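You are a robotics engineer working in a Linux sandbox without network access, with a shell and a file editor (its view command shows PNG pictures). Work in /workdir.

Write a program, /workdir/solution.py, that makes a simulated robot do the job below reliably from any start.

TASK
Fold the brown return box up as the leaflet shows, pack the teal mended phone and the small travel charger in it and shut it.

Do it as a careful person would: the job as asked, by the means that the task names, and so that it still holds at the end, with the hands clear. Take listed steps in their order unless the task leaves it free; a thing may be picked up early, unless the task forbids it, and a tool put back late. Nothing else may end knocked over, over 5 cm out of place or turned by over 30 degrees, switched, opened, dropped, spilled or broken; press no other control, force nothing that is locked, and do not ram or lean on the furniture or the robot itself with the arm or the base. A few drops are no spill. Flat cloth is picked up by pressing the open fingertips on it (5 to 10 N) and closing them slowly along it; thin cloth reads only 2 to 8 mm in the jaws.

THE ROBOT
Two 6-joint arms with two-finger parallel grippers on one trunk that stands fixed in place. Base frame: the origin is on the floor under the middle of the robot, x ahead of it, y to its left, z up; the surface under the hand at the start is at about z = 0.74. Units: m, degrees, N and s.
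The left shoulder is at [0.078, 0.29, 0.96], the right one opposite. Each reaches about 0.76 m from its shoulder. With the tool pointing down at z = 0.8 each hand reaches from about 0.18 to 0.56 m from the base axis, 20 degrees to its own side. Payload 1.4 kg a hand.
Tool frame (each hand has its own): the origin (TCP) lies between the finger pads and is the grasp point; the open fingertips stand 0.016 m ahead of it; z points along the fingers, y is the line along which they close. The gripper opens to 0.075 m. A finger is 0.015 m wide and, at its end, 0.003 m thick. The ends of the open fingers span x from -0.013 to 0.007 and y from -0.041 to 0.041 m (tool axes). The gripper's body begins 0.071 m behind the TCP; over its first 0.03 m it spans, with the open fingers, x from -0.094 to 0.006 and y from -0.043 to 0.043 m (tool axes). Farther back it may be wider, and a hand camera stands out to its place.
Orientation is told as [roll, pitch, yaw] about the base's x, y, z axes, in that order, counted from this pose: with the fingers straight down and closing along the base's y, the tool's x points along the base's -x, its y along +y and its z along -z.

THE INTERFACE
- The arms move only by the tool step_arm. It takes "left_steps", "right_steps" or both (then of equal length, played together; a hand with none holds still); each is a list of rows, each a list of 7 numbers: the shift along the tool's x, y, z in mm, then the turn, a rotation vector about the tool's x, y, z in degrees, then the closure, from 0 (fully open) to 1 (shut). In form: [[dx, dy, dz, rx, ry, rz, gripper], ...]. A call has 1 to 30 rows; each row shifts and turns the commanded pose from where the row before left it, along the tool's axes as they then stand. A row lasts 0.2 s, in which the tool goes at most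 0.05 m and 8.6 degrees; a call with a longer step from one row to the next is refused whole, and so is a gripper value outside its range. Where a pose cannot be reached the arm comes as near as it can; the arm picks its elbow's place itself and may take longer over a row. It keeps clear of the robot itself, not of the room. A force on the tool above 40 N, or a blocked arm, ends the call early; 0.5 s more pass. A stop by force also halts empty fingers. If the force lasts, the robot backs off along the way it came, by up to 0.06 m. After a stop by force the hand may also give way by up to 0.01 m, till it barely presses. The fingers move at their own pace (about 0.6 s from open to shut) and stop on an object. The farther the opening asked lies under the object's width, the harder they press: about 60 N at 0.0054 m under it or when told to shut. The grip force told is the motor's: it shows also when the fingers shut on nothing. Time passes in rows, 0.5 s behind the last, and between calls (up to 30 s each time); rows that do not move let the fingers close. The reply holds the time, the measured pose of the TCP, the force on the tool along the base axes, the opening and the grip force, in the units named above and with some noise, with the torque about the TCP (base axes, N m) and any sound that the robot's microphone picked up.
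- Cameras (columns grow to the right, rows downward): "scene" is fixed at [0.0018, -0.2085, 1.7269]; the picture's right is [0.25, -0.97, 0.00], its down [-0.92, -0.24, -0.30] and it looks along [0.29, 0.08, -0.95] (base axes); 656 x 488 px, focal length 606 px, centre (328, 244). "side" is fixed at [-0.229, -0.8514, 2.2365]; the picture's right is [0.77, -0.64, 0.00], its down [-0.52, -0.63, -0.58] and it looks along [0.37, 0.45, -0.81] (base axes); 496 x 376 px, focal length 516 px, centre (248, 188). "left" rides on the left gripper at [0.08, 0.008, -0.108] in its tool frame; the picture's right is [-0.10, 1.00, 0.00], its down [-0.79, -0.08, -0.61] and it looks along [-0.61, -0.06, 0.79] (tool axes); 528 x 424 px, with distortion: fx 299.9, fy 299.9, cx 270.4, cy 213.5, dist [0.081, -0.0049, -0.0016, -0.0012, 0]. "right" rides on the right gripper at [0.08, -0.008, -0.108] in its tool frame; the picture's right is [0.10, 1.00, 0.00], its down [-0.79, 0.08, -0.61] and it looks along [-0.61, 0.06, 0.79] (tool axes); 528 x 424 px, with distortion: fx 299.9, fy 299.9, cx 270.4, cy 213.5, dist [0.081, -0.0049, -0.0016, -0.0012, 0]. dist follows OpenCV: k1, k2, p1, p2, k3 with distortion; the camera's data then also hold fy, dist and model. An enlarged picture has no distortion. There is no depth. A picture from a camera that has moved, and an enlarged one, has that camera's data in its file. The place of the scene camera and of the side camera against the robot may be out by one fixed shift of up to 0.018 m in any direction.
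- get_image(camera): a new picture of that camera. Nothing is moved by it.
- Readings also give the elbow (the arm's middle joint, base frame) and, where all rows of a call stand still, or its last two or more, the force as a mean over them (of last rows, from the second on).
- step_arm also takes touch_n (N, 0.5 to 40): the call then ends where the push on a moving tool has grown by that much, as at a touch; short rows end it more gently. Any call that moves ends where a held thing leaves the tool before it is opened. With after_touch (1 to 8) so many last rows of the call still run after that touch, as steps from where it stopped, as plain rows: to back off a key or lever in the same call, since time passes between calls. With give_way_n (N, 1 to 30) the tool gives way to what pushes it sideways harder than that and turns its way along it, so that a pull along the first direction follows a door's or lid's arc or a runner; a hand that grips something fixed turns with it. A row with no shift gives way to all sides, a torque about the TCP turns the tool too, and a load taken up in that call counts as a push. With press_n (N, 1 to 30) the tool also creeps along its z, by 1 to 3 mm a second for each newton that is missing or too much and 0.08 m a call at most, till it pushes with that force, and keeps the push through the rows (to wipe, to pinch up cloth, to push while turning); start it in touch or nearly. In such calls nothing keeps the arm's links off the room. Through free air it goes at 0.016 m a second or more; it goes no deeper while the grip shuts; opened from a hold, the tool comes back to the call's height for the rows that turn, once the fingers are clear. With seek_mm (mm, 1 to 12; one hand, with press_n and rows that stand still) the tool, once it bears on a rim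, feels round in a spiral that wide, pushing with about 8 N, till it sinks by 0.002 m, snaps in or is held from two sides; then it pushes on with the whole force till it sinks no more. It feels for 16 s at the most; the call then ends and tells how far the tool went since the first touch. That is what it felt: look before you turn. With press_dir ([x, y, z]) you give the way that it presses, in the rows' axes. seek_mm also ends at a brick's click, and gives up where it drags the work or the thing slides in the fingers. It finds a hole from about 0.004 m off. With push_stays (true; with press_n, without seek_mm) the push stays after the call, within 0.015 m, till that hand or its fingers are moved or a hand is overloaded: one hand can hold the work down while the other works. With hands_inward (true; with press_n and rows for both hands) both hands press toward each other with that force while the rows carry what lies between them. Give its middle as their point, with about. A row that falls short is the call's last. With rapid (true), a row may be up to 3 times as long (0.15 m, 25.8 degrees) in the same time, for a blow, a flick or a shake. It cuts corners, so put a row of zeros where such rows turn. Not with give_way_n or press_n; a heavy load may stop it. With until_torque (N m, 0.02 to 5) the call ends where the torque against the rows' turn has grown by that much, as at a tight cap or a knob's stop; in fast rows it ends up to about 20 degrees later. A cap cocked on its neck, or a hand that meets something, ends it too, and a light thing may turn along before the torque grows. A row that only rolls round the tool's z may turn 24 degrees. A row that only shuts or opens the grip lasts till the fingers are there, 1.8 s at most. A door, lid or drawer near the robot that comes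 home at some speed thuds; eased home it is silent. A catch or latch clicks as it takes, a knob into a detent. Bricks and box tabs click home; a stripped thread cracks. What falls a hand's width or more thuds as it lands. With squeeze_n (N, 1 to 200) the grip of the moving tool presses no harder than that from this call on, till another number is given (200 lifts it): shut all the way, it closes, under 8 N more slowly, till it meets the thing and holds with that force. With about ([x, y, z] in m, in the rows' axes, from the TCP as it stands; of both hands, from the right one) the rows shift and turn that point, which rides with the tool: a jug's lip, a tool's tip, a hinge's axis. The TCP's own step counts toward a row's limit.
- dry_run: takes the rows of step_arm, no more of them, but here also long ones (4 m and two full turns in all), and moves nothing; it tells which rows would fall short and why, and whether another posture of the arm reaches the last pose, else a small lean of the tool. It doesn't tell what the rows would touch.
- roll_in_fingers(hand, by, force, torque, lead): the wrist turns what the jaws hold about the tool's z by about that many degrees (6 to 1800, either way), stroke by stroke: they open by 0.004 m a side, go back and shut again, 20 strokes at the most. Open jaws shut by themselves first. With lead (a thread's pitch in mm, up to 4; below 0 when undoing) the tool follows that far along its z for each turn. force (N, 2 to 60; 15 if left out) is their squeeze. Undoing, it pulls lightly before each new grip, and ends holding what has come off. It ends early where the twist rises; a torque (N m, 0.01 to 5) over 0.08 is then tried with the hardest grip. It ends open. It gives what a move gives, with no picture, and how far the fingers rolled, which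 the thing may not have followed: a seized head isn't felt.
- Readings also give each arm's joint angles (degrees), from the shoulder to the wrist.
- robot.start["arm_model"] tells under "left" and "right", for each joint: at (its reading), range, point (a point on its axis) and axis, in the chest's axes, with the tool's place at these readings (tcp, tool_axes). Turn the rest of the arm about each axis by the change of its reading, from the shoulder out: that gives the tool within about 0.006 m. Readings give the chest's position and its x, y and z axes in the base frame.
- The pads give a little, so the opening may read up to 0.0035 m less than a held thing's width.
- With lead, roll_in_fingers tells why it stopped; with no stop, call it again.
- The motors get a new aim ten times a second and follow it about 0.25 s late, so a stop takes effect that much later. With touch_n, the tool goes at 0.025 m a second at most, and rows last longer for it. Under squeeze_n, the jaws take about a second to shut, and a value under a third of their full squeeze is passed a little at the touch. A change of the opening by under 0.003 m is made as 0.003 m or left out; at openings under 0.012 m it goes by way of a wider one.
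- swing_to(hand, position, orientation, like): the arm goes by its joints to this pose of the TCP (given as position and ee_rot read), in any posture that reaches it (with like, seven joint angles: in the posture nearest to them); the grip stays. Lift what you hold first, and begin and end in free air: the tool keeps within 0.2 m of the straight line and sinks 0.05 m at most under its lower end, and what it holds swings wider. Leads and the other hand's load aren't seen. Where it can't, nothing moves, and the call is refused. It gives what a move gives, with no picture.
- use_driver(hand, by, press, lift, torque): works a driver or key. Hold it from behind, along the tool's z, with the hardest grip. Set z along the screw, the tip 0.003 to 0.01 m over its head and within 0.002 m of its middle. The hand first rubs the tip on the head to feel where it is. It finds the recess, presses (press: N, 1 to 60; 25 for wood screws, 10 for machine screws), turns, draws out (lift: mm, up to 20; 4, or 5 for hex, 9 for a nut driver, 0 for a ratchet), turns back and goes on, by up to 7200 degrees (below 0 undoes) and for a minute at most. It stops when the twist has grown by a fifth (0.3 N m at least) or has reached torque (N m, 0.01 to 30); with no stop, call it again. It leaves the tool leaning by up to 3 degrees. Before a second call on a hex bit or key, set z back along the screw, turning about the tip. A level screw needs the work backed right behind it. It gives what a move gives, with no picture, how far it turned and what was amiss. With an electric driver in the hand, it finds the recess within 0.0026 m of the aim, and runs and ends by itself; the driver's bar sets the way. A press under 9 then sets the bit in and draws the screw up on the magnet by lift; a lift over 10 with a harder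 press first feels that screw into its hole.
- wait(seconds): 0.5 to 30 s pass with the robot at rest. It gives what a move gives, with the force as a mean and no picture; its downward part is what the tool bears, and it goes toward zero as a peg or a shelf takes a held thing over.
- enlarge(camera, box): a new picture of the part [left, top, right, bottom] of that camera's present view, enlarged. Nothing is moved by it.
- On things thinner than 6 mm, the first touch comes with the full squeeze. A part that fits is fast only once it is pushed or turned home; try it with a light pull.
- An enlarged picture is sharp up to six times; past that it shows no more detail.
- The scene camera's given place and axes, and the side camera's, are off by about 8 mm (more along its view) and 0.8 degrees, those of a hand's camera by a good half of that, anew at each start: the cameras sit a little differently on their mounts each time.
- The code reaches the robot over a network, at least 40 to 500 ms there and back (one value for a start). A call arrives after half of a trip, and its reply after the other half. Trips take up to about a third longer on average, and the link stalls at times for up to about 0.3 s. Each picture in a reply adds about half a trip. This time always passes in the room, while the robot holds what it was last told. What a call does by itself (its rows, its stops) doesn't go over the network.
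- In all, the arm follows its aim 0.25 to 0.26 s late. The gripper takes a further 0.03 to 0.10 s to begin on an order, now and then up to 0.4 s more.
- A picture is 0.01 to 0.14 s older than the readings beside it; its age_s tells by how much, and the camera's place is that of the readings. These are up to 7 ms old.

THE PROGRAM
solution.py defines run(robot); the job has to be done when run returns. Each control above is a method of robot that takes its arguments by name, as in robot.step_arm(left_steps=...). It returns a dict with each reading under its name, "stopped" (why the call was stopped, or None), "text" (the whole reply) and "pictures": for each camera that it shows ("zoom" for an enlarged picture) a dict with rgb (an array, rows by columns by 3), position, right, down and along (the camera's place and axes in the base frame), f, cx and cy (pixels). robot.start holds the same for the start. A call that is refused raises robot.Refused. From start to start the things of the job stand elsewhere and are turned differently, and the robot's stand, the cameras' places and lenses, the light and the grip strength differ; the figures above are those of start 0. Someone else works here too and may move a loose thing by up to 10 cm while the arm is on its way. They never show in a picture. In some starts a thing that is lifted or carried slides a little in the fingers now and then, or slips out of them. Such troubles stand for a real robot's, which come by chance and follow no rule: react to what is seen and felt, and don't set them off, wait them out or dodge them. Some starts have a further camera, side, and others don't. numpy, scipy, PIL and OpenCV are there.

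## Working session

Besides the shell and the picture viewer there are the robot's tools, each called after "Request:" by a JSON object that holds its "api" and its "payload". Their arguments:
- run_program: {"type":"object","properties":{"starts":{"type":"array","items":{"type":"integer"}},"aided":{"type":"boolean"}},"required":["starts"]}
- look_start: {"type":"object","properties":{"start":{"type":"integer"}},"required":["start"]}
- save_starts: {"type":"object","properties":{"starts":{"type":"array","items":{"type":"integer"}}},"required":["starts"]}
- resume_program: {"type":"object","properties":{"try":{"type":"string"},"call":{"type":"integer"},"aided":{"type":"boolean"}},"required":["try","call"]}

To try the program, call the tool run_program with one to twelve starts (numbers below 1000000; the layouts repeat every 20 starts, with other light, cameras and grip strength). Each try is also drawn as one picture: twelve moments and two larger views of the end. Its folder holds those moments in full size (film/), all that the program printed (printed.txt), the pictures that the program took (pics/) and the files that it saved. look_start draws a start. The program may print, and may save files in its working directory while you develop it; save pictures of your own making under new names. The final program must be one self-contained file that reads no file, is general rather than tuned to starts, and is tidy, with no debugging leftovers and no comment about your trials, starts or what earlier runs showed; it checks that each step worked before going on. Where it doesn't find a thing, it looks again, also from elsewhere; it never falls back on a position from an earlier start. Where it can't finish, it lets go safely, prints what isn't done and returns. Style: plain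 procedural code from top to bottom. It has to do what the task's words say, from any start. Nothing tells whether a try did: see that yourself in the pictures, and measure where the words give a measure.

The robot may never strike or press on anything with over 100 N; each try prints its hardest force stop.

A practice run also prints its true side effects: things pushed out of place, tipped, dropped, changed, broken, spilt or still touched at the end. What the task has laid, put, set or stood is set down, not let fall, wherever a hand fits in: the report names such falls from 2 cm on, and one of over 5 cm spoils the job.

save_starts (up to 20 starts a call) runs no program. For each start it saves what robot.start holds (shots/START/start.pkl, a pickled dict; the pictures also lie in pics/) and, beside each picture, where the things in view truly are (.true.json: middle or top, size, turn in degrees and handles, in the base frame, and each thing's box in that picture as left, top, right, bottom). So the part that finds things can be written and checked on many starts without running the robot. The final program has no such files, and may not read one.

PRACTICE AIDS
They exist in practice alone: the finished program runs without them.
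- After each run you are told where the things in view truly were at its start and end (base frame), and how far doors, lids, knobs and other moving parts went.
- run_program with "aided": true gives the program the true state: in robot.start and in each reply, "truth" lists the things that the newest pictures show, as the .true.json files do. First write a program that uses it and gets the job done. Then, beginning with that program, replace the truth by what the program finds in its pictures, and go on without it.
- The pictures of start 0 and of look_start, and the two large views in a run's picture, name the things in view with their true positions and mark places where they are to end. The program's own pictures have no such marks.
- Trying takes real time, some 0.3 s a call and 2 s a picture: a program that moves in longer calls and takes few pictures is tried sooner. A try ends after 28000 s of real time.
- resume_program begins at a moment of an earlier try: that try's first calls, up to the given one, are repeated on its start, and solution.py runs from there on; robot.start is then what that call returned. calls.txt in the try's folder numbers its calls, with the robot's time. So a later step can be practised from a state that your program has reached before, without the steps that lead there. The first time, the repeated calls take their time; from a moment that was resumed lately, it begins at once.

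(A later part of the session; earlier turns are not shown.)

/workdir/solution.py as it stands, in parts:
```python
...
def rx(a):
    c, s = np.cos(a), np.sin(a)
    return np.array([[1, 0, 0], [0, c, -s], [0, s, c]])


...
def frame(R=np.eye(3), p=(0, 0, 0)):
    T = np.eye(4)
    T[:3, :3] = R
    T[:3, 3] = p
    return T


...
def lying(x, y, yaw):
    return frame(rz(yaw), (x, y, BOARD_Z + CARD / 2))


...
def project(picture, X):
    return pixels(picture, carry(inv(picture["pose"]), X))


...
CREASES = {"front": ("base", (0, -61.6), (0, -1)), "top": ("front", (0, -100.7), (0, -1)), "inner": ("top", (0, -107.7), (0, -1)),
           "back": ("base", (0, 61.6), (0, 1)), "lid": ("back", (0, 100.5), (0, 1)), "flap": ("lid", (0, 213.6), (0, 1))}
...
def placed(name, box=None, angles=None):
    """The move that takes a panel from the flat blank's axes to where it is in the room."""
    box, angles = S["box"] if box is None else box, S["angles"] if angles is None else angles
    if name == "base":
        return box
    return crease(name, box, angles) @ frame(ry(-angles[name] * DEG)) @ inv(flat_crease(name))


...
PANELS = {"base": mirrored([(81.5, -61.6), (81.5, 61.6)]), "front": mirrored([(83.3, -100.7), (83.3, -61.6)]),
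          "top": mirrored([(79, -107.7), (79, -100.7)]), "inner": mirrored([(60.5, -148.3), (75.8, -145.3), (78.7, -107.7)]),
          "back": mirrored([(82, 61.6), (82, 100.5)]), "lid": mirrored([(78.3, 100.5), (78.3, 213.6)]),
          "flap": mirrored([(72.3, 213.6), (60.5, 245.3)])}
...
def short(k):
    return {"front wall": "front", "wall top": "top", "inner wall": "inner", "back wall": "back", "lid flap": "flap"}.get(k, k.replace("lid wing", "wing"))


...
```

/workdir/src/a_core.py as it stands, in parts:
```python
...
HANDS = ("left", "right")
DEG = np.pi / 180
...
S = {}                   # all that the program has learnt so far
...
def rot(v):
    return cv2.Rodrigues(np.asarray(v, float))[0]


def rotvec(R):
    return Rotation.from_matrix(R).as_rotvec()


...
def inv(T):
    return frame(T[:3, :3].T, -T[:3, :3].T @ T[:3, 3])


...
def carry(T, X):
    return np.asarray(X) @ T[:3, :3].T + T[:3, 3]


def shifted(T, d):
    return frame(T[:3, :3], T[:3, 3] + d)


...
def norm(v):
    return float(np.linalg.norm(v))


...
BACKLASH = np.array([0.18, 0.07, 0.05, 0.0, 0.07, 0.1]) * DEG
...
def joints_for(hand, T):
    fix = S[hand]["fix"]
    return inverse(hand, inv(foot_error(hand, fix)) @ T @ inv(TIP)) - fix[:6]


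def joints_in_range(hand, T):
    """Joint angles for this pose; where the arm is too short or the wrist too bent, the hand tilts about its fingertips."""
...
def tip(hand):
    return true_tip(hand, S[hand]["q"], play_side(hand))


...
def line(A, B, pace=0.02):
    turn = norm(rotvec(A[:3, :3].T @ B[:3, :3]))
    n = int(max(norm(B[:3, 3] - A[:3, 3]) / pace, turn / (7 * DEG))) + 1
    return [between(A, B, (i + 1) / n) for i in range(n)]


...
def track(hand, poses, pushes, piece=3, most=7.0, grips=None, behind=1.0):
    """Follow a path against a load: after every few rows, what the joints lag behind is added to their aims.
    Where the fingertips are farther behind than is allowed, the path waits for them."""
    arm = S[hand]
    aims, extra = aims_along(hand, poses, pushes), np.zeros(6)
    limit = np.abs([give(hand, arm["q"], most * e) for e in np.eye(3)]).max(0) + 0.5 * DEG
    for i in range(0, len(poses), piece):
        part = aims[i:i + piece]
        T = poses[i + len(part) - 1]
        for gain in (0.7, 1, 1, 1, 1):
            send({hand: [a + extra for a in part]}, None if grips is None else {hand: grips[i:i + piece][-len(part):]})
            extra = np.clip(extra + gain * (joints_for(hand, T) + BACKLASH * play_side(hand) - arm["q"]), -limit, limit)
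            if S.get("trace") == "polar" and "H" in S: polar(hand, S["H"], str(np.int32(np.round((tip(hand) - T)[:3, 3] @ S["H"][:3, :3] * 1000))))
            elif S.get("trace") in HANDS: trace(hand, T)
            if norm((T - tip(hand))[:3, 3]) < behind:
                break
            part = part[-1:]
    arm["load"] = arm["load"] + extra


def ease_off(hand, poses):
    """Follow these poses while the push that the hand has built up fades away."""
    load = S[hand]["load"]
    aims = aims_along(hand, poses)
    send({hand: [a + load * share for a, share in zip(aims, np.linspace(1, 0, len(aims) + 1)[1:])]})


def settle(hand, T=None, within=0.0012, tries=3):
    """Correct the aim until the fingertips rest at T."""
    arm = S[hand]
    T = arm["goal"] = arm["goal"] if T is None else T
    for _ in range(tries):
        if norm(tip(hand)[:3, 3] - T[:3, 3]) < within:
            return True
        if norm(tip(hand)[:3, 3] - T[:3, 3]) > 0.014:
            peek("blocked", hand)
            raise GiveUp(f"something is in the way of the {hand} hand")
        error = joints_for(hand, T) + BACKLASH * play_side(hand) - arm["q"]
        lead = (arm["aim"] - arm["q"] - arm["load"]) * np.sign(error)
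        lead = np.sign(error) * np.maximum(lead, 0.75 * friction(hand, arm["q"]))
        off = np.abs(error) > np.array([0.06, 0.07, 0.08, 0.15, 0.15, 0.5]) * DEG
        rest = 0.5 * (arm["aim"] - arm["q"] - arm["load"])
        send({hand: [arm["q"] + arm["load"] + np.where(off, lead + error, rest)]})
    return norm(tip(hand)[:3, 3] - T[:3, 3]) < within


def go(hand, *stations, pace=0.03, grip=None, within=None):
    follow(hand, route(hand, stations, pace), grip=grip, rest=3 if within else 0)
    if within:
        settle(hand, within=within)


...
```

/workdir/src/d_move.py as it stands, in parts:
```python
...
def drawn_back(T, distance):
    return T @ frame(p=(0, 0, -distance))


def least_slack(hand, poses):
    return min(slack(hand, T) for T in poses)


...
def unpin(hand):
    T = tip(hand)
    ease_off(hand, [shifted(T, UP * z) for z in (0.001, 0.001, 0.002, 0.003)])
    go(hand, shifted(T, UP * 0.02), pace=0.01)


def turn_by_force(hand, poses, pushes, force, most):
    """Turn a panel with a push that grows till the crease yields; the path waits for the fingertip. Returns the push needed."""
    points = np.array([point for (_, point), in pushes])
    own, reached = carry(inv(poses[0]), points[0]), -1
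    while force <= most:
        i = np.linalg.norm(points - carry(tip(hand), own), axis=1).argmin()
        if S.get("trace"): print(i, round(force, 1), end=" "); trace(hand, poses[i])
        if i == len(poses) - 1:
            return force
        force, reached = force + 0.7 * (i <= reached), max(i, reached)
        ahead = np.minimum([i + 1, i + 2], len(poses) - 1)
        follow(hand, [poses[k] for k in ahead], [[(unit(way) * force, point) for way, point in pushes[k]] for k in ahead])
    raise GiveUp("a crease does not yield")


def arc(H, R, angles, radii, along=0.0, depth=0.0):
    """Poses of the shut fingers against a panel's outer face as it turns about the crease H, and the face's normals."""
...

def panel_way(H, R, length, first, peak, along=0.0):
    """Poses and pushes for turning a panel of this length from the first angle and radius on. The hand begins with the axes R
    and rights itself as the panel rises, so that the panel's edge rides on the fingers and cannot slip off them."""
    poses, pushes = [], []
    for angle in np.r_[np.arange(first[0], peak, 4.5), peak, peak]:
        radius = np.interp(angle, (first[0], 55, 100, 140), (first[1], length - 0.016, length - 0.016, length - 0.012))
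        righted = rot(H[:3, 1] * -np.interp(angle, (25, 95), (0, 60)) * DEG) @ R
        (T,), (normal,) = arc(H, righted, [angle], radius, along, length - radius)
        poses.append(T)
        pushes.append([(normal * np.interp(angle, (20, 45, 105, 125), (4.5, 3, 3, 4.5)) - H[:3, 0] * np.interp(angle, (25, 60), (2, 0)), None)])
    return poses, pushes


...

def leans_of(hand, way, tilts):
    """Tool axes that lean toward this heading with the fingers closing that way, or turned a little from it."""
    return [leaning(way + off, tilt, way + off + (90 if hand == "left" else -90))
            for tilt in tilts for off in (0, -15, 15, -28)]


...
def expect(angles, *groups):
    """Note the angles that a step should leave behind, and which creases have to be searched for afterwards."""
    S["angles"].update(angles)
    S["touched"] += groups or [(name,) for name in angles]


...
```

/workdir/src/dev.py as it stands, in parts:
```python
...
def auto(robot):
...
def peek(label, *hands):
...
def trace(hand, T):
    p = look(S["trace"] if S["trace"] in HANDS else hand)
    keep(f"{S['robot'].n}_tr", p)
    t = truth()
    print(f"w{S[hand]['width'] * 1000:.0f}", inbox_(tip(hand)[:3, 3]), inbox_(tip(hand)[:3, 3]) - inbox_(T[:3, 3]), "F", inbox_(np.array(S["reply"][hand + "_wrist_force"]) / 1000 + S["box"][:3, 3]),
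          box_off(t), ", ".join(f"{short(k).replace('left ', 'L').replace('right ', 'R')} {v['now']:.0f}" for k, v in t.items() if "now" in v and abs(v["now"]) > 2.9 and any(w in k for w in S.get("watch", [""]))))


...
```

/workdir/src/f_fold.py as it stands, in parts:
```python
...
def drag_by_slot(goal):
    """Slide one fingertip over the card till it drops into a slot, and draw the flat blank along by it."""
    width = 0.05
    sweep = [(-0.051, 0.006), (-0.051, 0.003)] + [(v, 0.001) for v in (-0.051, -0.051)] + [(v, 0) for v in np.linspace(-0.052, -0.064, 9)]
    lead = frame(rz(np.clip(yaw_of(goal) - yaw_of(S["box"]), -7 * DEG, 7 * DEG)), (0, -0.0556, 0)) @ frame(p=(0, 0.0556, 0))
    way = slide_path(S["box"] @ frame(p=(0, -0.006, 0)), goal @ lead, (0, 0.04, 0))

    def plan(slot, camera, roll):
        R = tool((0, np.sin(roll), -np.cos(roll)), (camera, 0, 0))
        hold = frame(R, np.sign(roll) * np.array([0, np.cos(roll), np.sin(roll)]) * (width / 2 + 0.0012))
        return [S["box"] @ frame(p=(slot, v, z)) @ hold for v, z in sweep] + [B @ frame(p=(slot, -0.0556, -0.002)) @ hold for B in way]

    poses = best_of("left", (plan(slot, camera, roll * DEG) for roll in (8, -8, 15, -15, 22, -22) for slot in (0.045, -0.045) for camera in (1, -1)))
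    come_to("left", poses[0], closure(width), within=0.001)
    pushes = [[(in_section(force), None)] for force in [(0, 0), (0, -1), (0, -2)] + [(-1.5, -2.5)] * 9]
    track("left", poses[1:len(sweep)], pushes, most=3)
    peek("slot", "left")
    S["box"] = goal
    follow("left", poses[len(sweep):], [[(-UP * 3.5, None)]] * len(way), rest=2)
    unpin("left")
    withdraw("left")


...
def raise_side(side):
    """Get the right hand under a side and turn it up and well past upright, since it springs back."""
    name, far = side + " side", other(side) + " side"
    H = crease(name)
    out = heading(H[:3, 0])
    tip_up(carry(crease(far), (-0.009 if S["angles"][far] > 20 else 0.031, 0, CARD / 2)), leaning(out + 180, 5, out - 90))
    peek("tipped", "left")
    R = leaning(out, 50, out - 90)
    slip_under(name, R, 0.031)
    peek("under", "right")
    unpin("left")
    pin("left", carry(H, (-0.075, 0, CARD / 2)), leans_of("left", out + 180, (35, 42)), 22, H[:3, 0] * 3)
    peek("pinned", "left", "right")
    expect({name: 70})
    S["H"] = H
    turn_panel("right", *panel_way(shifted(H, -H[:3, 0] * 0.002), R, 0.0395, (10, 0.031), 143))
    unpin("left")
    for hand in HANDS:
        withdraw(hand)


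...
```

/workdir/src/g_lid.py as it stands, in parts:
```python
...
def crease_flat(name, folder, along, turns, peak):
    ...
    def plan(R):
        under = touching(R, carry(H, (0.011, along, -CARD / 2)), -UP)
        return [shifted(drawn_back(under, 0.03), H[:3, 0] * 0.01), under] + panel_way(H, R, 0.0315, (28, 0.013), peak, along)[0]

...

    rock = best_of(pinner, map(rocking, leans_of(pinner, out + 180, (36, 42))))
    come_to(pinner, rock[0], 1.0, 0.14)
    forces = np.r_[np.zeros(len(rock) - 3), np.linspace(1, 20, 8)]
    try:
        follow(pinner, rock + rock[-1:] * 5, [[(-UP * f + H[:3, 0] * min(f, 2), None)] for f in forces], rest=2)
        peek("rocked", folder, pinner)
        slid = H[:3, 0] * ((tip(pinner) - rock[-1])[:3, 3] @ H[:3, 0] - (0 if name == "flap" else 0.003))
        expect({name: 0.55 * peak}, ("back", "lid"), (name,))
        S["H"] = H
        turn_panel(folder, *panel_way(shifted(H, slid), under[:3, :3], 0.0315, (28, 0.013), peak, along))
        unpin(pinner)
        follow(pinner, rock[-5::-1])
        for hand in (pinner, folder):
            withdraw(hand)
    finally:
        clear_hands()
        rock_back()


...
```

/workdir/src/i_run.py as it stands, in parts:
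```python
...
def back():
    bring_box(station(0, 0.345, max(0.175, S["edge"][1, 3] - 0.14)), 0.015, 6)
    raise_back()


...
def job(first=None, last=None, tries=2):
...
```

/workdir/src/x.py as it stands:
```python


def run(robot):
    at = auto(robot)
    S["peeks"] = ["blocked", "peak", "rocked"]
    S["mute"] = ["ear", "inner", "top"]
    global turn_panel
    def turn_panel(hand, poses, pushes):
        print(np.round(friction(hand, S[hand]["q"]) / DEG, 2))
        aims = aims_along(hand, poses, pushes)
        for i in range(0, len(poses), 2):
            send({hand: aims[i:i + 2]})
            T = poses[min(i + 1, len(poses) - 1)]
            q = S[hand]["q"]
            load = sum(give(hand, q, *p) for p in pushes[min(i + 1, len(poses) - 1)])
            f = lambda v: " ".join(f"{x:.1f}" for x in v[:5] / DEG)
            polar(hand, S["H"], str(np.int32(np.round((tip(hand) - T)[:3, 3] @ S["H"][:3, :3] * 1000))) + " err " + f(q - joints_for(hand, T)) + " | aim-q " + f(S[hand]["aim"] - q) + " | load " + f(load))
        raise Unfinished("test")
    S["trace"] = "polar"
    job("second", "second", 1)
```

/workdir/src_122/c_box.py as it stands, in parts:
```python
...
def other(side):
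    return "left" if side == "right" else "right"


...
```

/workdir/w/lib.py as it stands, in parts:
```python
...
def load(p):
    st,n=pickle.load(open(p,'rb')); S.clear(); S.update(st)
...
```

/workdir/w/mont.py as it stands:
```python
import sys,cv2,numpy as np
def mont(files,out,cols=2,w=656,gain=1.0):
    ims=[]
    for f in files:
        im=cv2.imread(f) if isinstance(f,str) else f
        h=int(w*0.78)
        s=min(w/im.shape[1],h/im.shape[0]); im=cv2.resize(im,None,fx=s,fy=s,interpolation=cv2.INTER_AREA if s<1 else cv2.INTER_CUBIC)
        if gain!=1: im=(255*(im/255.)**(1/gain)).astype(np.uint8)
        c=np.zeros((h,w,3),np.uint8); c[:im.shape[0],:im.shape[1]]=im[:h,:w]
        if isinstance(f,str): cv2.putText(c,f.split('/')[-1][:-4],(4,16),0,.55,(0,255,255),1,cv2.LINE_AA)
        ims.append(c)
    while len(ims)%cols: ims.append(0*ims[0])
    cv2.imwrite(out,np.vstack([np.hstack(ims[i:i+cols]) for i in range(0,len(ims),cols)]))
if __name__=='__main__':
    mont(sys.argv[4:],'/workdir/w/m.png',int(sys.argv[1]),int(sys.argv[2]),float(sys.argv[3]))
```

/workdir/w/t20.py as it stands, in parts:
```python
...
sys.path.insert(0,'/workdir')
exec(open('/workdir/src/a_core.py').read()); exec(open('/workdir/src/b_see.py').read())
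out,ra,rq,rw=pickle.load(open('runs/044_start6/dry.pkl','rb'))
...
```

Request:
{"api": "resume_program", "payload": {"try": "115_start5", "call": 134, "aided": true}}

```text
start 5: the program ran to its end; ended at 258 s after 56 calls; force stops 0; side effects: return box is still touched; parcel work board is still touched; return box right side is still touched; picture: runs/129_start5/film.png
truly, at the start (base frame, m): brown return box middle [0.481, 0.249, 0.747], turned 134.0 degrees; teal mended phone middle [0.525, -0.035, 0.754], turned 40.0 degrees; brown return box inside top [0.479, 0.248, 0.749], turned 134.0 degrees; small travel charger middle [0.305, -0.094, 0.757], turned -83.0 degrees; brown return box right side middle [0.41, 0.321, 0.747], turned to 0.0 degrees (shut 90.0, open 0.0); brown return box right back ear middle [0.352, 0.265, 0.747], turned to 0.0 degrees (shut 90.0, open 0.0); brown return box right front ear middle [0.469, 0.379, 0.747], turned to -0.0 degrees (shut 90.0, open 0.0); brown return box right lid wing middle [0.303, 0.202, 0.747], turned to 0.0 degrees (shut 90.0, open 0.0)
truly, at the end (base frame, m): brown return box middle [0.393, 0.308, 0.747], turned -88.0 degrees; teal mended phone middle [0.525, -0.035, 0.754], turned 40.0 degrees; brown return box inside top [0.395, 0.308, 0.749], turned -88.0 degrees; small travel charger middle [0.305, -0.094, 0.757], turned -83.0 degrees; brown return box right side middle [0.396, 0.207, 0.751], turned to 9.3 degrees (shut 90.0, open 0.0); brown return box front wall middle [0.312, 0.306, 0.747], turned to 0.0 degrees (shut 90.0, open 0.0); brown return box right front ear middle [0.314, 0.205, 0.751], turned to 0.9 degrees (shut 90.0, open 0.0); brown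 return box back wall middle [0.474, 0.31, 0.747], turned to 0.0 degrees (shut 90.0, open 0.0); brown return box left side middle [0.391, 0.396, 0.766], turned to 69.1 degrees (shut 90.0, open 0.0); brown return box right back ear middle [0.476, 0.21, 0.751], turned to 0.2 degrees (shut 90.0, open 0.0); brown return box wall top middle [0.289, 0.305, 0.747], turned to 0.4 degrees (shut 90.0, open 0.0); brown return box left back ear middle [0.471, 0.399, 0.765], turned to -0.7 degrees (shut 90.0, open 0.0); brown return box left front ear middle [0.308, 0.394, 0.765], turned to -0.7 degrees (shut 90.0, open 0.0); brown return box inner wall middle [0.267, 0.305, 0.748], turned to 0.2 degrees (shut 90.0, open 0.0); brown return box lid middle [0.55, 0.312, 0.747], turned to 0.0 degrees (shut 90.0, open 0.0); brown return box right lid wing middle [0.555, 0.221, 0.747], turned to 0.0 degrees (shut 90.0, open 0.0)
truly, parts that move: brown return box right side turns from 90 (shut) to 0 (open) degrees: 0 at the start, 0 to 31.9 on the way, 9.3 at the end; brown return box right back ear turns from 90 (shut) to 0 (open) degrees: 0 at the start, 0 to 0.2 on the way, 0.2 at the end; brown return box right front ear turns from 90 (shut) to 0 (open) degrees: -0 at the start, -0 to 1.1 on the way, 0.9 at the end; brown return box right lid wing turns from 90 (shut) to 0 (open) degrees: 0 at the start, 0 to 0 on the way, 0 at the end; brown return box left front ear turns from 90 (shut) to 0 (open) degrees: -0.7 at the start, -0.7 to -0.7 on the way, -0.7 at the end; brown return box left side turns from 90 (shut) to 0 (open) degrees: 69.5 at the start, 69.1 to 69.5 on the way, 69.1 at the end; brown return box inner wall turns from 90 (shut) to 0 (open) degrees: 0.2 at the start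, 0.2 to 0.2 on the way, 0.2 at the end; brown return box wall top turns from 90 (shut) to 0 (open) degrees: 0.4 at the start, 0.4 to 0.4 on the way, 0.4 at the end
[0.3 1.6 0.8 0.8 0.8 0.6]
[3 0 1] err -0.3 0.1 -0.3 0.8 -1.1 | aim-q 1.5 -3.8 -1.9 -4.6 -1.5 | load 0.8 -2.1 -1.4 -4.5 -3.5 true 11 r33 n-6 root -1,-0
[ 5  0 -3] err -0.4 0.3 -0.0 0.3 -1.0 | aim-q 1.8 -3.9 -2.2 -4.3 -1.4 | load 0.9 -1.9 -1.4 -4.6 -3.3 true 13 r33 n-6 root -1,0
[4 0 3] err -0.3 -0.5 0.7 0.0 -1.1 | aim-q 1.7 0.5 -2.7 -3.6 -1.1 | load 0.9 -1.6 -1.2 -4.2 -3.1 true 28 r32 n-5 root -1,0
[6 0 1] err -0.5 -0.6 1.3 -0.1 -1.1 | aim-q 1.8 1.0 -3.1 -2.9 -0.8 | load 0.8 -1.3 -1.0 -3.6 -2.7 true 29 r32 n-5 root -2,-0
[ 8  0 -1] err -0.4 -6.1 12.9 -7.5 -0.3 | aim-q 1.6 1.7 -3.9 -2.8 -1.3 | load 0.7 -1.1 -0.8 -3.3 -2.4 true 31 r33 n-6 root -3,0
[13  1 -6] err -0.5 -5.1 11.9 -12.8 0.5 | aim-q 1.7 -2.1 -3.1 -3.4 -1.6 | load 0.7 -0.9 -0.7 -3.1 -2.1 true 26 r34 n-6 root -3,-0
[15  1 -7] err -0.5 -4.2 10.1 -17.4 1.2 | aim-q 1.7 -2.4 -2.3 -4.5 -2.2 | load 0.7 -0.8 -0.6 -3.3 -2.0 true 29 r34 n-6 root -3,0
[ 20   1 -13] err -0.6 -5.5 13.3 -24.9 1.4 | aim-q 1.9 -2.3 -1.4 -5.9 -2.3 | load 0.7 -0.6 -0.6 -3.4 -1.9 true 24 r34 n-6 root -3,-0
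[ 24   1 -15] err -0.8 -5.3 12.2 -29.7 1.7 | aim-q 2.1 -2.7 -0.1 -7.2 -2.4 | load 0.8 -0.4 -0.5 -3.4 -1.9 true 24 r35 n-6 root -4,-0
[ 29   1 -16] err -0.8 -8.0 16.7 -37.5 2.3 | aim-q 2.2 -0.7 -3.9 -5.4 -2.9 | load 0.8 -0.2 -0.4 -3.3 -1.9 true 22 r36 n-7 root -4,0
[ 33   1 -14] err -0.9 -4.8 9.8 -33.3 2.8 | aim-q 2.2 0.7 -0.4 -9.5 -3.4 | load 0.7 -0.0 -0.2 -3.1 -1.8 true 26 r35 n-6 root -5,-0
[ 41   1 -21] err -1.1 -5.7 12.7 -35.3 3.3 | aim-q 2.6 -1.3 -1.8 -8.6 -4.2 | load 0.9 0.2 -0.2 -3.3 -2.1 true 15 r36 n-6 root -5,-0
[ 44   0 -19] err -1.2 -5.7 12.7 -35.2 3.4 | aim-q 2.7 -1.8 0.7 -10.7 -4.5 | load 0.9 0.5 -0.0 -3.3 -2.2 true 15 r36 n-5 root -6,-0
[ 47   0 -16] err -1.3 -5.3 11.1 -34.2 3.6 | aim-q 2.8 -0.5 -0.0 -10.4 -4.6 | load 0.9 0.8 0.2 -2.8 -2.0 true 19 r35 n-7 root -7,0
[ 51   0 -20] err -1.4 -6.0 13.4 -35.8 4.0 | aim-q 2.8 -0.8 0.7 -10.5 -4.7 | load 0.7 1.1 0.4 -2.0 -1.7 true 10 r35 n-7 root -6,0
[ 51   0 -20] err -1.4 -4.8 11.2 -34.5 4.0 | aim-q 2.7 2.3 -0.1 -9.4 -4.6 | load 0.7 1.1 0.4 -1.8 -1.6 true 9 r36 n-7 root -7,0
NOT DONE: test
```

```bash
cd /workdir && ls runs/128_start8/*.png | head -40 | tr '\n' ' '; python3 w/mont.py 3 520 0.8 $(ls runs/128_start8/p_5[5-6]*_rocked.png) $(ls runs/128_start8/p_5[5-6]*_tr.png | head -4) $(ls runs/128_start8/p_4*_rocked.png)
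```

```text
runs/128_start8/film.png runs/128_start8/p_0521_0_flap.png runs/128_start8/p_0538_0_move_the_box.png runs/128_start8/p_0596_0_left_wing.png runs/128_start8/p_483_rocked.png runs/128_start8/p_484_tr.png runs/128_start8/p_486_tr.png runs/128_start8/p_488_tr.png runs/128_start8/p_490_tr.png runs/128_start8/p_492_tr.png runs/128_start8/p_494_tr.png runs/128_start8/p_496_tr.png runs/128_start8/p_498_tr.png runs/128_start8/p_500_tr.png runs/128_start8/p_502_tr.png runs/128_start8/p_504_peak.png runs/128_start8/p_557_rocked.png runs/128_start8/p_558_tr.png runs/128_start8/p_560_tr.png runs/128_start8/p_562_tr.png runs/128_start8/p_564_tr.png runs/128_start8/p_566_tr.png runs/128_start8/p_568_tr.png runs/128_start8/p_570_tr.png runs/128_start8/p_572_tr.png 
```

View /workdir/w/m.png

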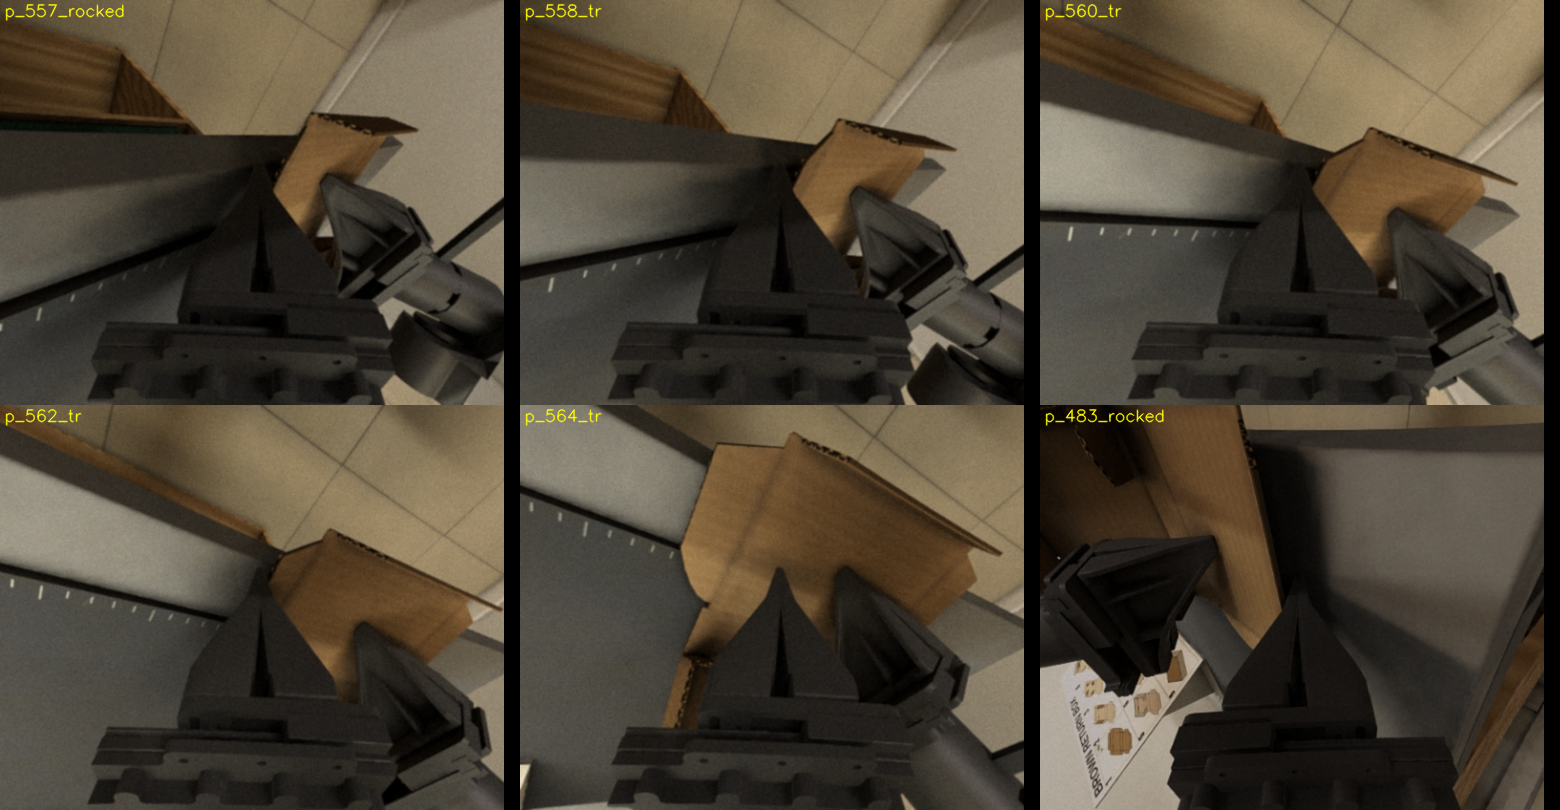

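```bash
cd /workdir && python3 - <<'EOF'
p='src/d_move.py'; s=open(p).read()
a=s.index('def panel_way'); b=s.index('def leans_of(hand')
s=s[:a]+'''def panel_way(H, R, length, peak, righting, along=0.0):
    """Poses and pushes that turn a panel of this length up to the peak. The hand begins with the axes R and rights itself
    as the panel rises, so that the panel's edge rides on the fingers for as long as it can."""
    poses, pushes = [], []
    for angle in np.r_[np.arange(28, peak, 4.5), peak, peak]:
        turn = np.interp(angle, (40, 100), (0, righting))
        radius = length - np.interp(angle - righting, (35, 75), (0.017, 0.011))
        (T,), (normal,) = arc(H, rot(-H[:3, 1] * turn * DEG) @ R, [angle], radius, along, length - radius)
        lever = np.interp(angle - turn, (45, 60), (length, radius))
        poses.append(T)
        pushes.append([(normal * np.interp(angle, (32, 70, 150), (0, 0.09, 0.11)) / lever, None)])
    return poses, pushes


def fold_panel(hand, name, H, R, length, peak, along=0.0):
    """Fold a panel whose edge lies on this hand's shut fingers, while the other hand pins the card beside it.
    A first stroke breaks the crease; the second goes far past the mark, since the card springs back."""
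    pinned = tip(other(hand))
    S["H"] = H
    if S["angles"][name] < 33:
        first = carry(inv(H), tip(hand)[:3, 3])[0]
        angles = np.arange(8, 72, 5)
        poses, normals = arc(H, R, angles, np.interp(angles, (8, 50), (first, length * 1.9 - 0.045)), along)
        turn_by_force(hand, poses, [[(n - H[:3, 0] * np.interp(a, (20, 60), (0.3, 0)), T[:3, 3])] for a, n, T in zip(angles, normals, poses)], 3.5, 14)
        peek("broken", hand)
        ease_off(hand, line(tip(hand), drawn_back(tip(hand), 0.04), 0.006))
        H = shifted(H, H[:3, 0] * ((tip(other(hand)) - pinned)[:3, 3] @ H[:3, 0]))
        go(hand, shifted(tip(hand), H[:3, 0] * 0.025), drawn_back(panel_way(H, R, length, peak, 0, along)[0][0], 0.03), pace=0.012)
    ways = (panel_way(H, R, length, peak, righting, along) for righting in (58, 46, 34, 22, 10))
    poses, pushes = next((way for way in ways if least_slack(hand, way[0]) > 3), panel_way(H, R, length, peak, 0, along))
    go(hand, poses[0], pace=0.01, within=0.003)
    print("righting", round(norm(rotvec(R.T @ poses[-1][:3, :3])) / DEG))
    expect({name: 0.53 * peak}, (name,))
    track(hand, poses, pushes, most=6)
    peek("peak", hand)
    ease_off(hand, poses[-4:len(poses) // 5:-1])
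    go(hand, drawn_back(tip(hand), 0.05), pace=0.009)


'''+s[b:]
s=s.replace('''        if S.get("trace"): print(i, round(force, 1), end=" "); trace(hand, poses[i])''','''        if S.get("trace") in HANDS: print(i, round(force, 1), end=" "); trace(hand, poses[i])''')
s=s.replace('''        if i == len(poses) - 1:
            return force''','''        if i == len(poses) - 1:
            print("force", round(force, 1))
            return force''')
open(p,'w').write(s)
p='src/f_fold.py'; s=open(p).read()
a=s.index('    expect({name: 70})'); b=s.index('    unpin("left")\n    for hand in HANDS')
s=s[:a]+'''    expect({}, (name,))
    fold_panel("right", name, shifted(H, -H[:3, 0] * 0.001), R, 0.0395, 143)
'''+s[b:]
open(p,'w').write(s)
p='src/g_lid.py'; s=open(p).read()
a=s.index('        expect({name: 0.55 * peak}'); b=s.index('        unpin(pinner)')
s=s[:a]+'''        expect({}, ("back", "lid"), (name,))
        fold_panel(folder, name, shifted(H, slid), under[:3, :3], 0.0315, peak, along)
'''+s[b:]
s=s.replace("panel_way(H, R, 0.0315, (28, 0.013), peak, along)[0]","panel_way(H, R, 0.0315, peak, 22, along)[0]")
open(p,'w').write(s)
p='src/a_core.py'; s=open(p).read()
s=s.replace("gain * (joints_for(hand, T) + BACKLASH","gain * (joints_in_range(hand, T) + BACKLASH")
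s=s.replace("error = joints_for(hand, T) + BACKLASH","error = joints_in_range(hand, T) + BACKLASH")
open(p,'w').write(s)
open('src/x.py','w').write('''

def run(robot):
    at = auto(robot)
    S["peeks"] = ["blocked", "peak", "rocked", "broken"]
    S["mute"] = ["ear", "inner", "top", "front"]
    S["trace"] = "polar"
    if S["angles"]["front"] < 50:
        job("second", "second", 1)
    else:
        job("flap", "right wing", 1)
''')
EOF
./mk.sh
```

```text
(no output)
```

Request:
{"api": "resume_program", "payload": {"try": "115_start5", "call": 134, "aided": true}}

```text
start 5: the program ran to its end; ended at 289 s after 69 calls; force stops 0; side effects: none; picture: runs/130_start5/film.png
truly, at the start (base frame, m): brown return box middle [0.481, 0.249, 0.747], turned 134.0 degrees; teal mended phone middle [0.525, -0.035, 0.754], turned 40.0 degrees; brown return box inside top [0.479, 0.248, 0.749], turned 134.0 degrees; small travel charger middle [0.305, -0.094, 0.757], turned -83.0 degrees; brown return box right side middle [0.41, 0.321, 0.747], turned to 0.0 degrees (shut 90.0, open 0.0); brown return box right back ear middle [0.352, 0.265, 0.747], turned to 0.0 degrees (shut 90.0, open 0.0); brown return box right front ear middle [0.469, 0.379, 0.747], turned to -0.0 degrees (shut 90.0, open 0.0); brown return box right lid wing middle [0.303, 0.202, 0.747], turned to 0.0 degrees (shut 90.0, open 0.0)
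truly, at the end (base frame, m): brown return box middle [0.394, 0.309, 0.747], turned -89.0 degrees; teal mended phone middle [0.525, -0.035, 0.754], turned 40.0 degrees; brown return box inside top [0.395, 0.309, 0.749], turned -89.0 degrees; small travel charger middle [0.305, -0.094, 0.757], turned -83.0 degrees; brown return box left front ear middle [0.31, 0.396, 0.766], turned to -0.7 degrees (shut 90.0, open 0.0); brown return box left side middle [0.392, 0.398, 0.766], turned to 69.1 degrees (shut 90.0, open 0.0); brown return box inner wall middle [0.267, 0.307, 0.748], turned to 0.2 degrees (shut 90.0, open 0.0); brown return box wall top middle [0.29, 0.307, 0.748], turned to 0.4 degrees (shut 90.0, open 0.0); brown return box front wall middle [0.312, 0.308, 0.747], turned to 0.0 degrees (shut 90.0, open 0.0); brown return box left back ear middle [0.472, 0.399, 0.765], turned to -0.7 degrees (shut 90.0, open 0.0); brown return box right front ear middle [0.313, 0.22, 0.766], turned to 0.2 degrees (shut 90.0, open 0.0); brown return box right side middle [0.395, 0.222, 0.766], turned to 71.7 degrees (shut 90.0, open 0.0); brown return box back wall middle [0.475, 0.311, 0.747], turned to -0.0 degrees (shut 90.0, open 0.0); brown return box left lid wing middle [0.552, 0.404, 0.748], turned to 1.3 degrees (shut 90.0, open 0.0); brown return box right back ear middle [0.476, 0.223, 0.766], turned to 0.2 degrees (shut 90.0, open 0.0); brown return box lid middle [0.551, 0.312, 0.747], turned to 0.0 degrees (shut 90.0, open 0.0)
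truly, parts that move: brown return box right side turns from 90 (shut) to 0 (open) degrees: 0 at the start, 0 to 131.1 on the way, 71.7 at the end; brown return box right back ear turns from 90 (shut) to 0 (open) degrees: 0 at the start, 0 to 0.2 on the way, 0.2 at the end; brown return box right front ear turns from 90 (shut) to 0 (open) degrees: -0 at the start, -0 to 1.1 on the way, 0.2 at the end; brown return box right lid wing turns from 90 (shut) to 0 (open) degrees: 0 at the start, 0 to 0 on the way, 0 at the end; brown return box left front ear turns from 90 (shut) to 0 (open) degrees: -0.7 at the start, -0.7 to -0.7 on the way, -0.7 at the end; brown return box left side turns from 90 (shut) to 0 (open) degrees: 69.5 at the start, 69.1 to 69.5 on the way, 69.1 at the end; brown return box inner wall turns from 90 (shut) to 0 (open) degrees: 0.2 at the start, 0.2 to 0.2 on the way, 0.2 at the end; brown return box wall top turns from 90 (shut) to 0 (open) degrees: 0.4 at the start, 0.4 to 0.4 on the way, 0.4 at the end
force 4.9
broken r[92  2 29] w0 Fz-1 box-3+0+0t0 | Lside 69, Rside 69 
righting 0
[ 0  0 -2] true 34 r22 n-9 root -3,0
[ 1  0 -5] true 43 r23 n-5 root -3,0
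[ 2  0 -5] true 51 r24 n-2 root -3,0
[ 3 -1 -3] true 64 r28 n-1 root -4,-0
[ 4 -1 -2] true 76 r27 n-1 root -4,0
[0 1 3] true 97 r31 n-0 root -5,0
[-1 -2  2] true 111 r30 n0 root -5,0
[-4  0  4] true 126 r32 n1 root -5,-0
[-3  1  5] true 131 r32 n0 root -6,-0
[-3  1  5] true 131 r32 n1 root -6,-0
peak r[53  1 23] w0 Fz4 box-7+1+0t0 | Lside 69, Rside 131 
203 second 384,315,-88 Rside 71(72)
```

Request:
{"api": "resume_program", "payload": {"try": "115_start8", "call": 464, "aided": true}}

```text
start 8: the program ran to its end; ended at 1067 s after 175 calls; force stops 0; side effects: none; picture: runs/131_start8/film.png
truly, at the start (base frame, m): brown return box middle [0.536, 0.14, 0.747], turned 144.0 degrees; teal mended phone middle [0.603, -0.223, 0.754], turned 87.0 degrees; brown return box inside top [0.535, 0.139, 0.749], turned 144.0 degrees; small travel charger middle [0.392, -0.221, 0.757], turned -114.0 degrees; brown return box right front ear middle [0.502, 0.266, 0.747], turned to -0.0 degrees (shut 90.0, open 0.0); brown return box right side middle [0.454, 0.2, 0.747], turned to 0.0 degrees (shut 90.0, open 0.0); brown return box right back ear middle [0.407, 0.134, 0.747], turned to 0.0 degrees (shut 90.0, open 0.0); brown return box wall top middle [0.597, 0.224, 0.747], turned to -0.0 degrees (shut 90.0, open 0.0); brown return box front wall middle [0.583, 0.206, 0.747], turned to -0.0 degrees (shut 90.0, open 0.0); brown return box inner wall middle [0.61, 0.243, 0.747], turned to -0.0 degrees (shut 90.0, open 0.0); brown return box right lid wing middle [0.368, 0.064, 0.747], turned to 0.0 degrees (shut 90.0, open 0.0)
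truly, at the end (base frame, m): brown return box middle [0.443, 0.101, 0.747], turned 92.0 degrees; teal mended phone middle [0.603, -0.223, 0.754], turned 87.0 degrees; brown return box inside top [0.441, 0.101, 0.749], turned 92.0 degrees; small travel charger middle [0.392, -0.221, 0.757], turned -114.0 degrees; brown return box right lid wing middle [0.303, 0.188, 0.81], turned to 1.4 degrees (shut 90.0, open 0.0); brown return box lid flap middle [0.27, 0.096, 0.861], turned to 60.4 degrees (shut 90.0, open 0.0); brown return box right back ear middle [0.384, 0.159, 0.767], turned to 91.5 degrees (shut 90.0, open 0.0); brown return box lid middle [0.308, 0.097, 0.808], turned to 7.8 degrees (shut 90.0, open 0.0); brown return box right side middle [0.44, 0.183, 0.767], turned to 88.7 degrees (shut 90.0, open 0.0)
truly, parts that move: brown return box right front ear turns from 90 (shut) to 0 (open) degrees: -0 at the start, -0 to 89.5 on the way, 89.5 at the end; brown return box right side turns from 90 (shut) to 0 (open) degrees: 0 at the start, 0 to 88.8 on the way, 88.7 at the end; brown return box right back ear turns from 90 (shut) to 0 (open) degrees: 0 at the start, 0 to 92.2 on the way, 91.5 at the end; brown return box wall top turns from 90 (shut) to 0 (open) degrees: -0 at the start, -0 to 79.5 on the way, 79.5 at the end; brown return box front wall turns from 90 (shut) to 0 (open) degrees: -0 at the start, -0 to 89.3 on the way, 89.3 at the end; brown return box inner wall turns from 90 (shut) to 0 (open) degrees: -0 at the start, -0 to 99.3 on the way, 99.3 at the end; brown return box right lid wing turns from 90 (shut) to 0 (open) degrees: 0 at the start, 0 to 1.5 on the way, 1.4 at the end; brown return box lid flap turns from 90 (shut) to 0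 (open) degrees: 1.4 at the start, 1.4 to 142.4 on the way, 60.4 at the end
rocked l[  3 229  -6] w0 Fz-2 r[ -2 151  -4] w0 Fz20 box-1+18-2t44 | bk 37, Lside 88, lid 7, flap 30, Rside 89 
force 10.5
broken l[ -1 214  15] w0 Fz-1 box+0+18-1t44 | bk 37, Lside 88, lid 7, flap 94, Rside 89 
righting 58
[-1  3 -1] true 56 r8 n-6 root 6,-1
[ 0  1 -1] true 61 r9 n-4 root 6,-0
[ 0 -1  0] true 78 r12 n-3 root 6,-1
[ 0 -2 -1] true 90 r12 n-3 root 6,-0
[ 1 -1  0] true 100 r15 n-3 root 6,-1
[ 1 -1  0] true 112 r18 n-2 root 6,-0
[-1 -1 -1] true 135 r22 n-2 root 7,-1
[-3 -1 -1] true 142 r26 n-0 root 6,-0
[-9 -1  0] true 77 r9 n32 root 6,-1
[-9 -2  0] true 77 r8 n32 root 6,-1
peak l[  2 185  14] w0 Fz4 box-1+19-1t44 | bk 37, Lside 88, lid 7, flap 77, Rside 89 
544 flap 344,44,-2 flap 62(60)
562 move t 456,79,90
rocked r[-95 166  -5] w0 Fz-3 l[  2 155  -6] w0 Fz24 box+15+15+3t49 | bk 36, Lwing 28, Lside 88, lid 6, flap 60, Rside 89 
force 7.0
broken r[-81 165  12] w0 Fz-5 box+16+14+3t47 | bk 35, Lwing 70, Lside 88, lid 5, flap 60, Rside 89 
righting 58
[ 1 -2  0] true 37 r21 n-16 root -5,-4
[-3 -1  2] true 48 r21 n-11 root -5,-4
[-3 -2  2] true 57 r23 n-10 root -5,-5
[ 0 -2  1] true 61 r25 n-11 root -5,-4
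[ 5 -2  0] true 61 r28 n-11 root -5,-4
[ 9 -1  0] true 66 r30 n-9 root -5,-5
SHORT ['right row 3 (row 3: the arm would meet the other arm; short by 0.008 m and 1.0 degrees)']
[ 3 -1  2] true 102 r25 n-10 root -4,-5
SHORT ['right row 1 (row 1: the arm would meet the other arm; short by 0.013 m and 2.0 degrees)']
SHORT ['left row 1 (row 1: the arm would meet the other arm; short by 0.035 m and 8.0 degrees)']
SHORT ['left row 1 (row 1: the arm would meet the other arm; short by 0.007 m and 1.0 degrees)']
SHORT ['left row 1 (row 1: the arm would meet the other arm; short by 0.022 m and 1.0 degrees)']
SHORT ['left row 1 (row 1: the arm would meet the other arm; short by 0.036 m and 1.0 degrees)']
blocked l[11 30 69] w0 Fz-0 box+19+11+2t0 | bk 35, Lwing 76, Lside 88, lid 6, Rside 89 
Could not left wing this time: something is in the way of the left hand
SHORT ['left row 3 (row 3: joint 4 at its end (1 is at the shoulder); short by 0.009 m and 0.0 degrees)']
639 left w 445,99,92 lid 0(8!) Lwing 77
NOT DONE: could not left wing
```

```bash
cd /workdir && ls runs/131_start8/p_*_tr.pkl | tr '\n' ' ' | sed 's/runs\/131_start8\///g'; cat > w/t40.py <<'EOF'
import sys,pickle,glob; sys.path.insert(0,'/workdir')
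from solution import *
fs=sorted(glob.glob('runs/131_start8/p_[56]*_tr.pkl'))[-7:]
out=[]
for f in fs[0:1]+fs[3:4]+fs[6:7]:
    p,t,s=pickle.load(open(f,'rb')); t={short(k):v for k,v in t.items()}
    img=np.uint8(255*(p['rgb'][...,::-1]/255.)**0.6).copy()
    img=cv2.resize(img,None,fx=4,fy=4,interpolation=cv2.INTER_CUBIC)
    b=t['box']; B=s['gauge']@lying(*b['centre'][:2],b['yaw']*DEG)
    ang={k:(t[k]['now'] if k in t else 0) for k in CREASES}
    B=B@frame(rx(-b['tilt']*DEG))
    c=carry(placed('left wing',B,ang),(-0.0927,0.15775,0)); true=carry(s['gauge'],t['left wing']['centre'])
    B=shifted(B,true-c)
    print(t['left wing'], {k:ang[k] for k in ('back','lid')}, (true-c)*1000)
    for n in ('left wing','lid'):
        X=carry(placed(n,B,ang),np.c_[np.array(PANELS[n])/1000,np.zeros(len(PANELS[n]))])
        cv2.polylines(img,[np.int32(project(p,X)*4)],True,(0,255,0),1)
    out.append(img[400:1200,720:1440])
cv2.imwrite('w/m.png',np.hstack(out))
EOF
python3 w/t40.py
```

```text
p_507_tr.pkl p_509_tr.pkl p_511_tr.pkl p_513_tr.pkl p_515_tr.pkl p_517_tr.pkl p_519_tr.pkl p_521_tr.pkl p_523_tr.pkl p_525_tr.pkl p_600_tr.pkl p_602_tr.pkl p_604_tr.pkl p_606_tr.pkl p_608_tr.pkl p_610_tr.pkl p_612_tr.pkl {'name': 'brown return box left lid wing', 'centre': [0.305, 0.002, 0.753], 'handles': [[0.296, -0.005, 0.757]], 'moves': 'turns', 'axis': [-0.99, -0.06, -0.13], 'pivot': [0.308, 0.014, 0.745], 'now': 37.0, 'shut_open': [90.0, 0.0]} {'back': 36.8, 'lid': 6.4} [-1.4 -0.5 59.1]
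{'name': 'brown return box left lid wing', 'centre': [0.304, 0.007, 0.757], 'handles': [[0.295, 0.002, 0.763]], 'moves': 'turns', 'axis': [-0.99, -0.06, -0.13], 'pivot': [0.308, 0.014, 0.745], 'now': 61.2, 'shut_open': [90.0, 0.0]} {'back': 36.2, 'lid': 6.2} [-1.7 -0.4 60. ]
{'name': 'brown return box left lid wing', 'centre': [0.304, 0.017, 0.758], 'handles': [[0.294, 0.018, 0.765]], 'moves': 'turns', 'axis': [-0.99, -0.06, -0.13], 'pivot': [0.308, 0.014, 0.745], 'now': 101.6, 'shut_open': [90.0, 0.0]} {'back': 35.9, 'lid': 6.1} [-1.5  0.2 57.6]
```

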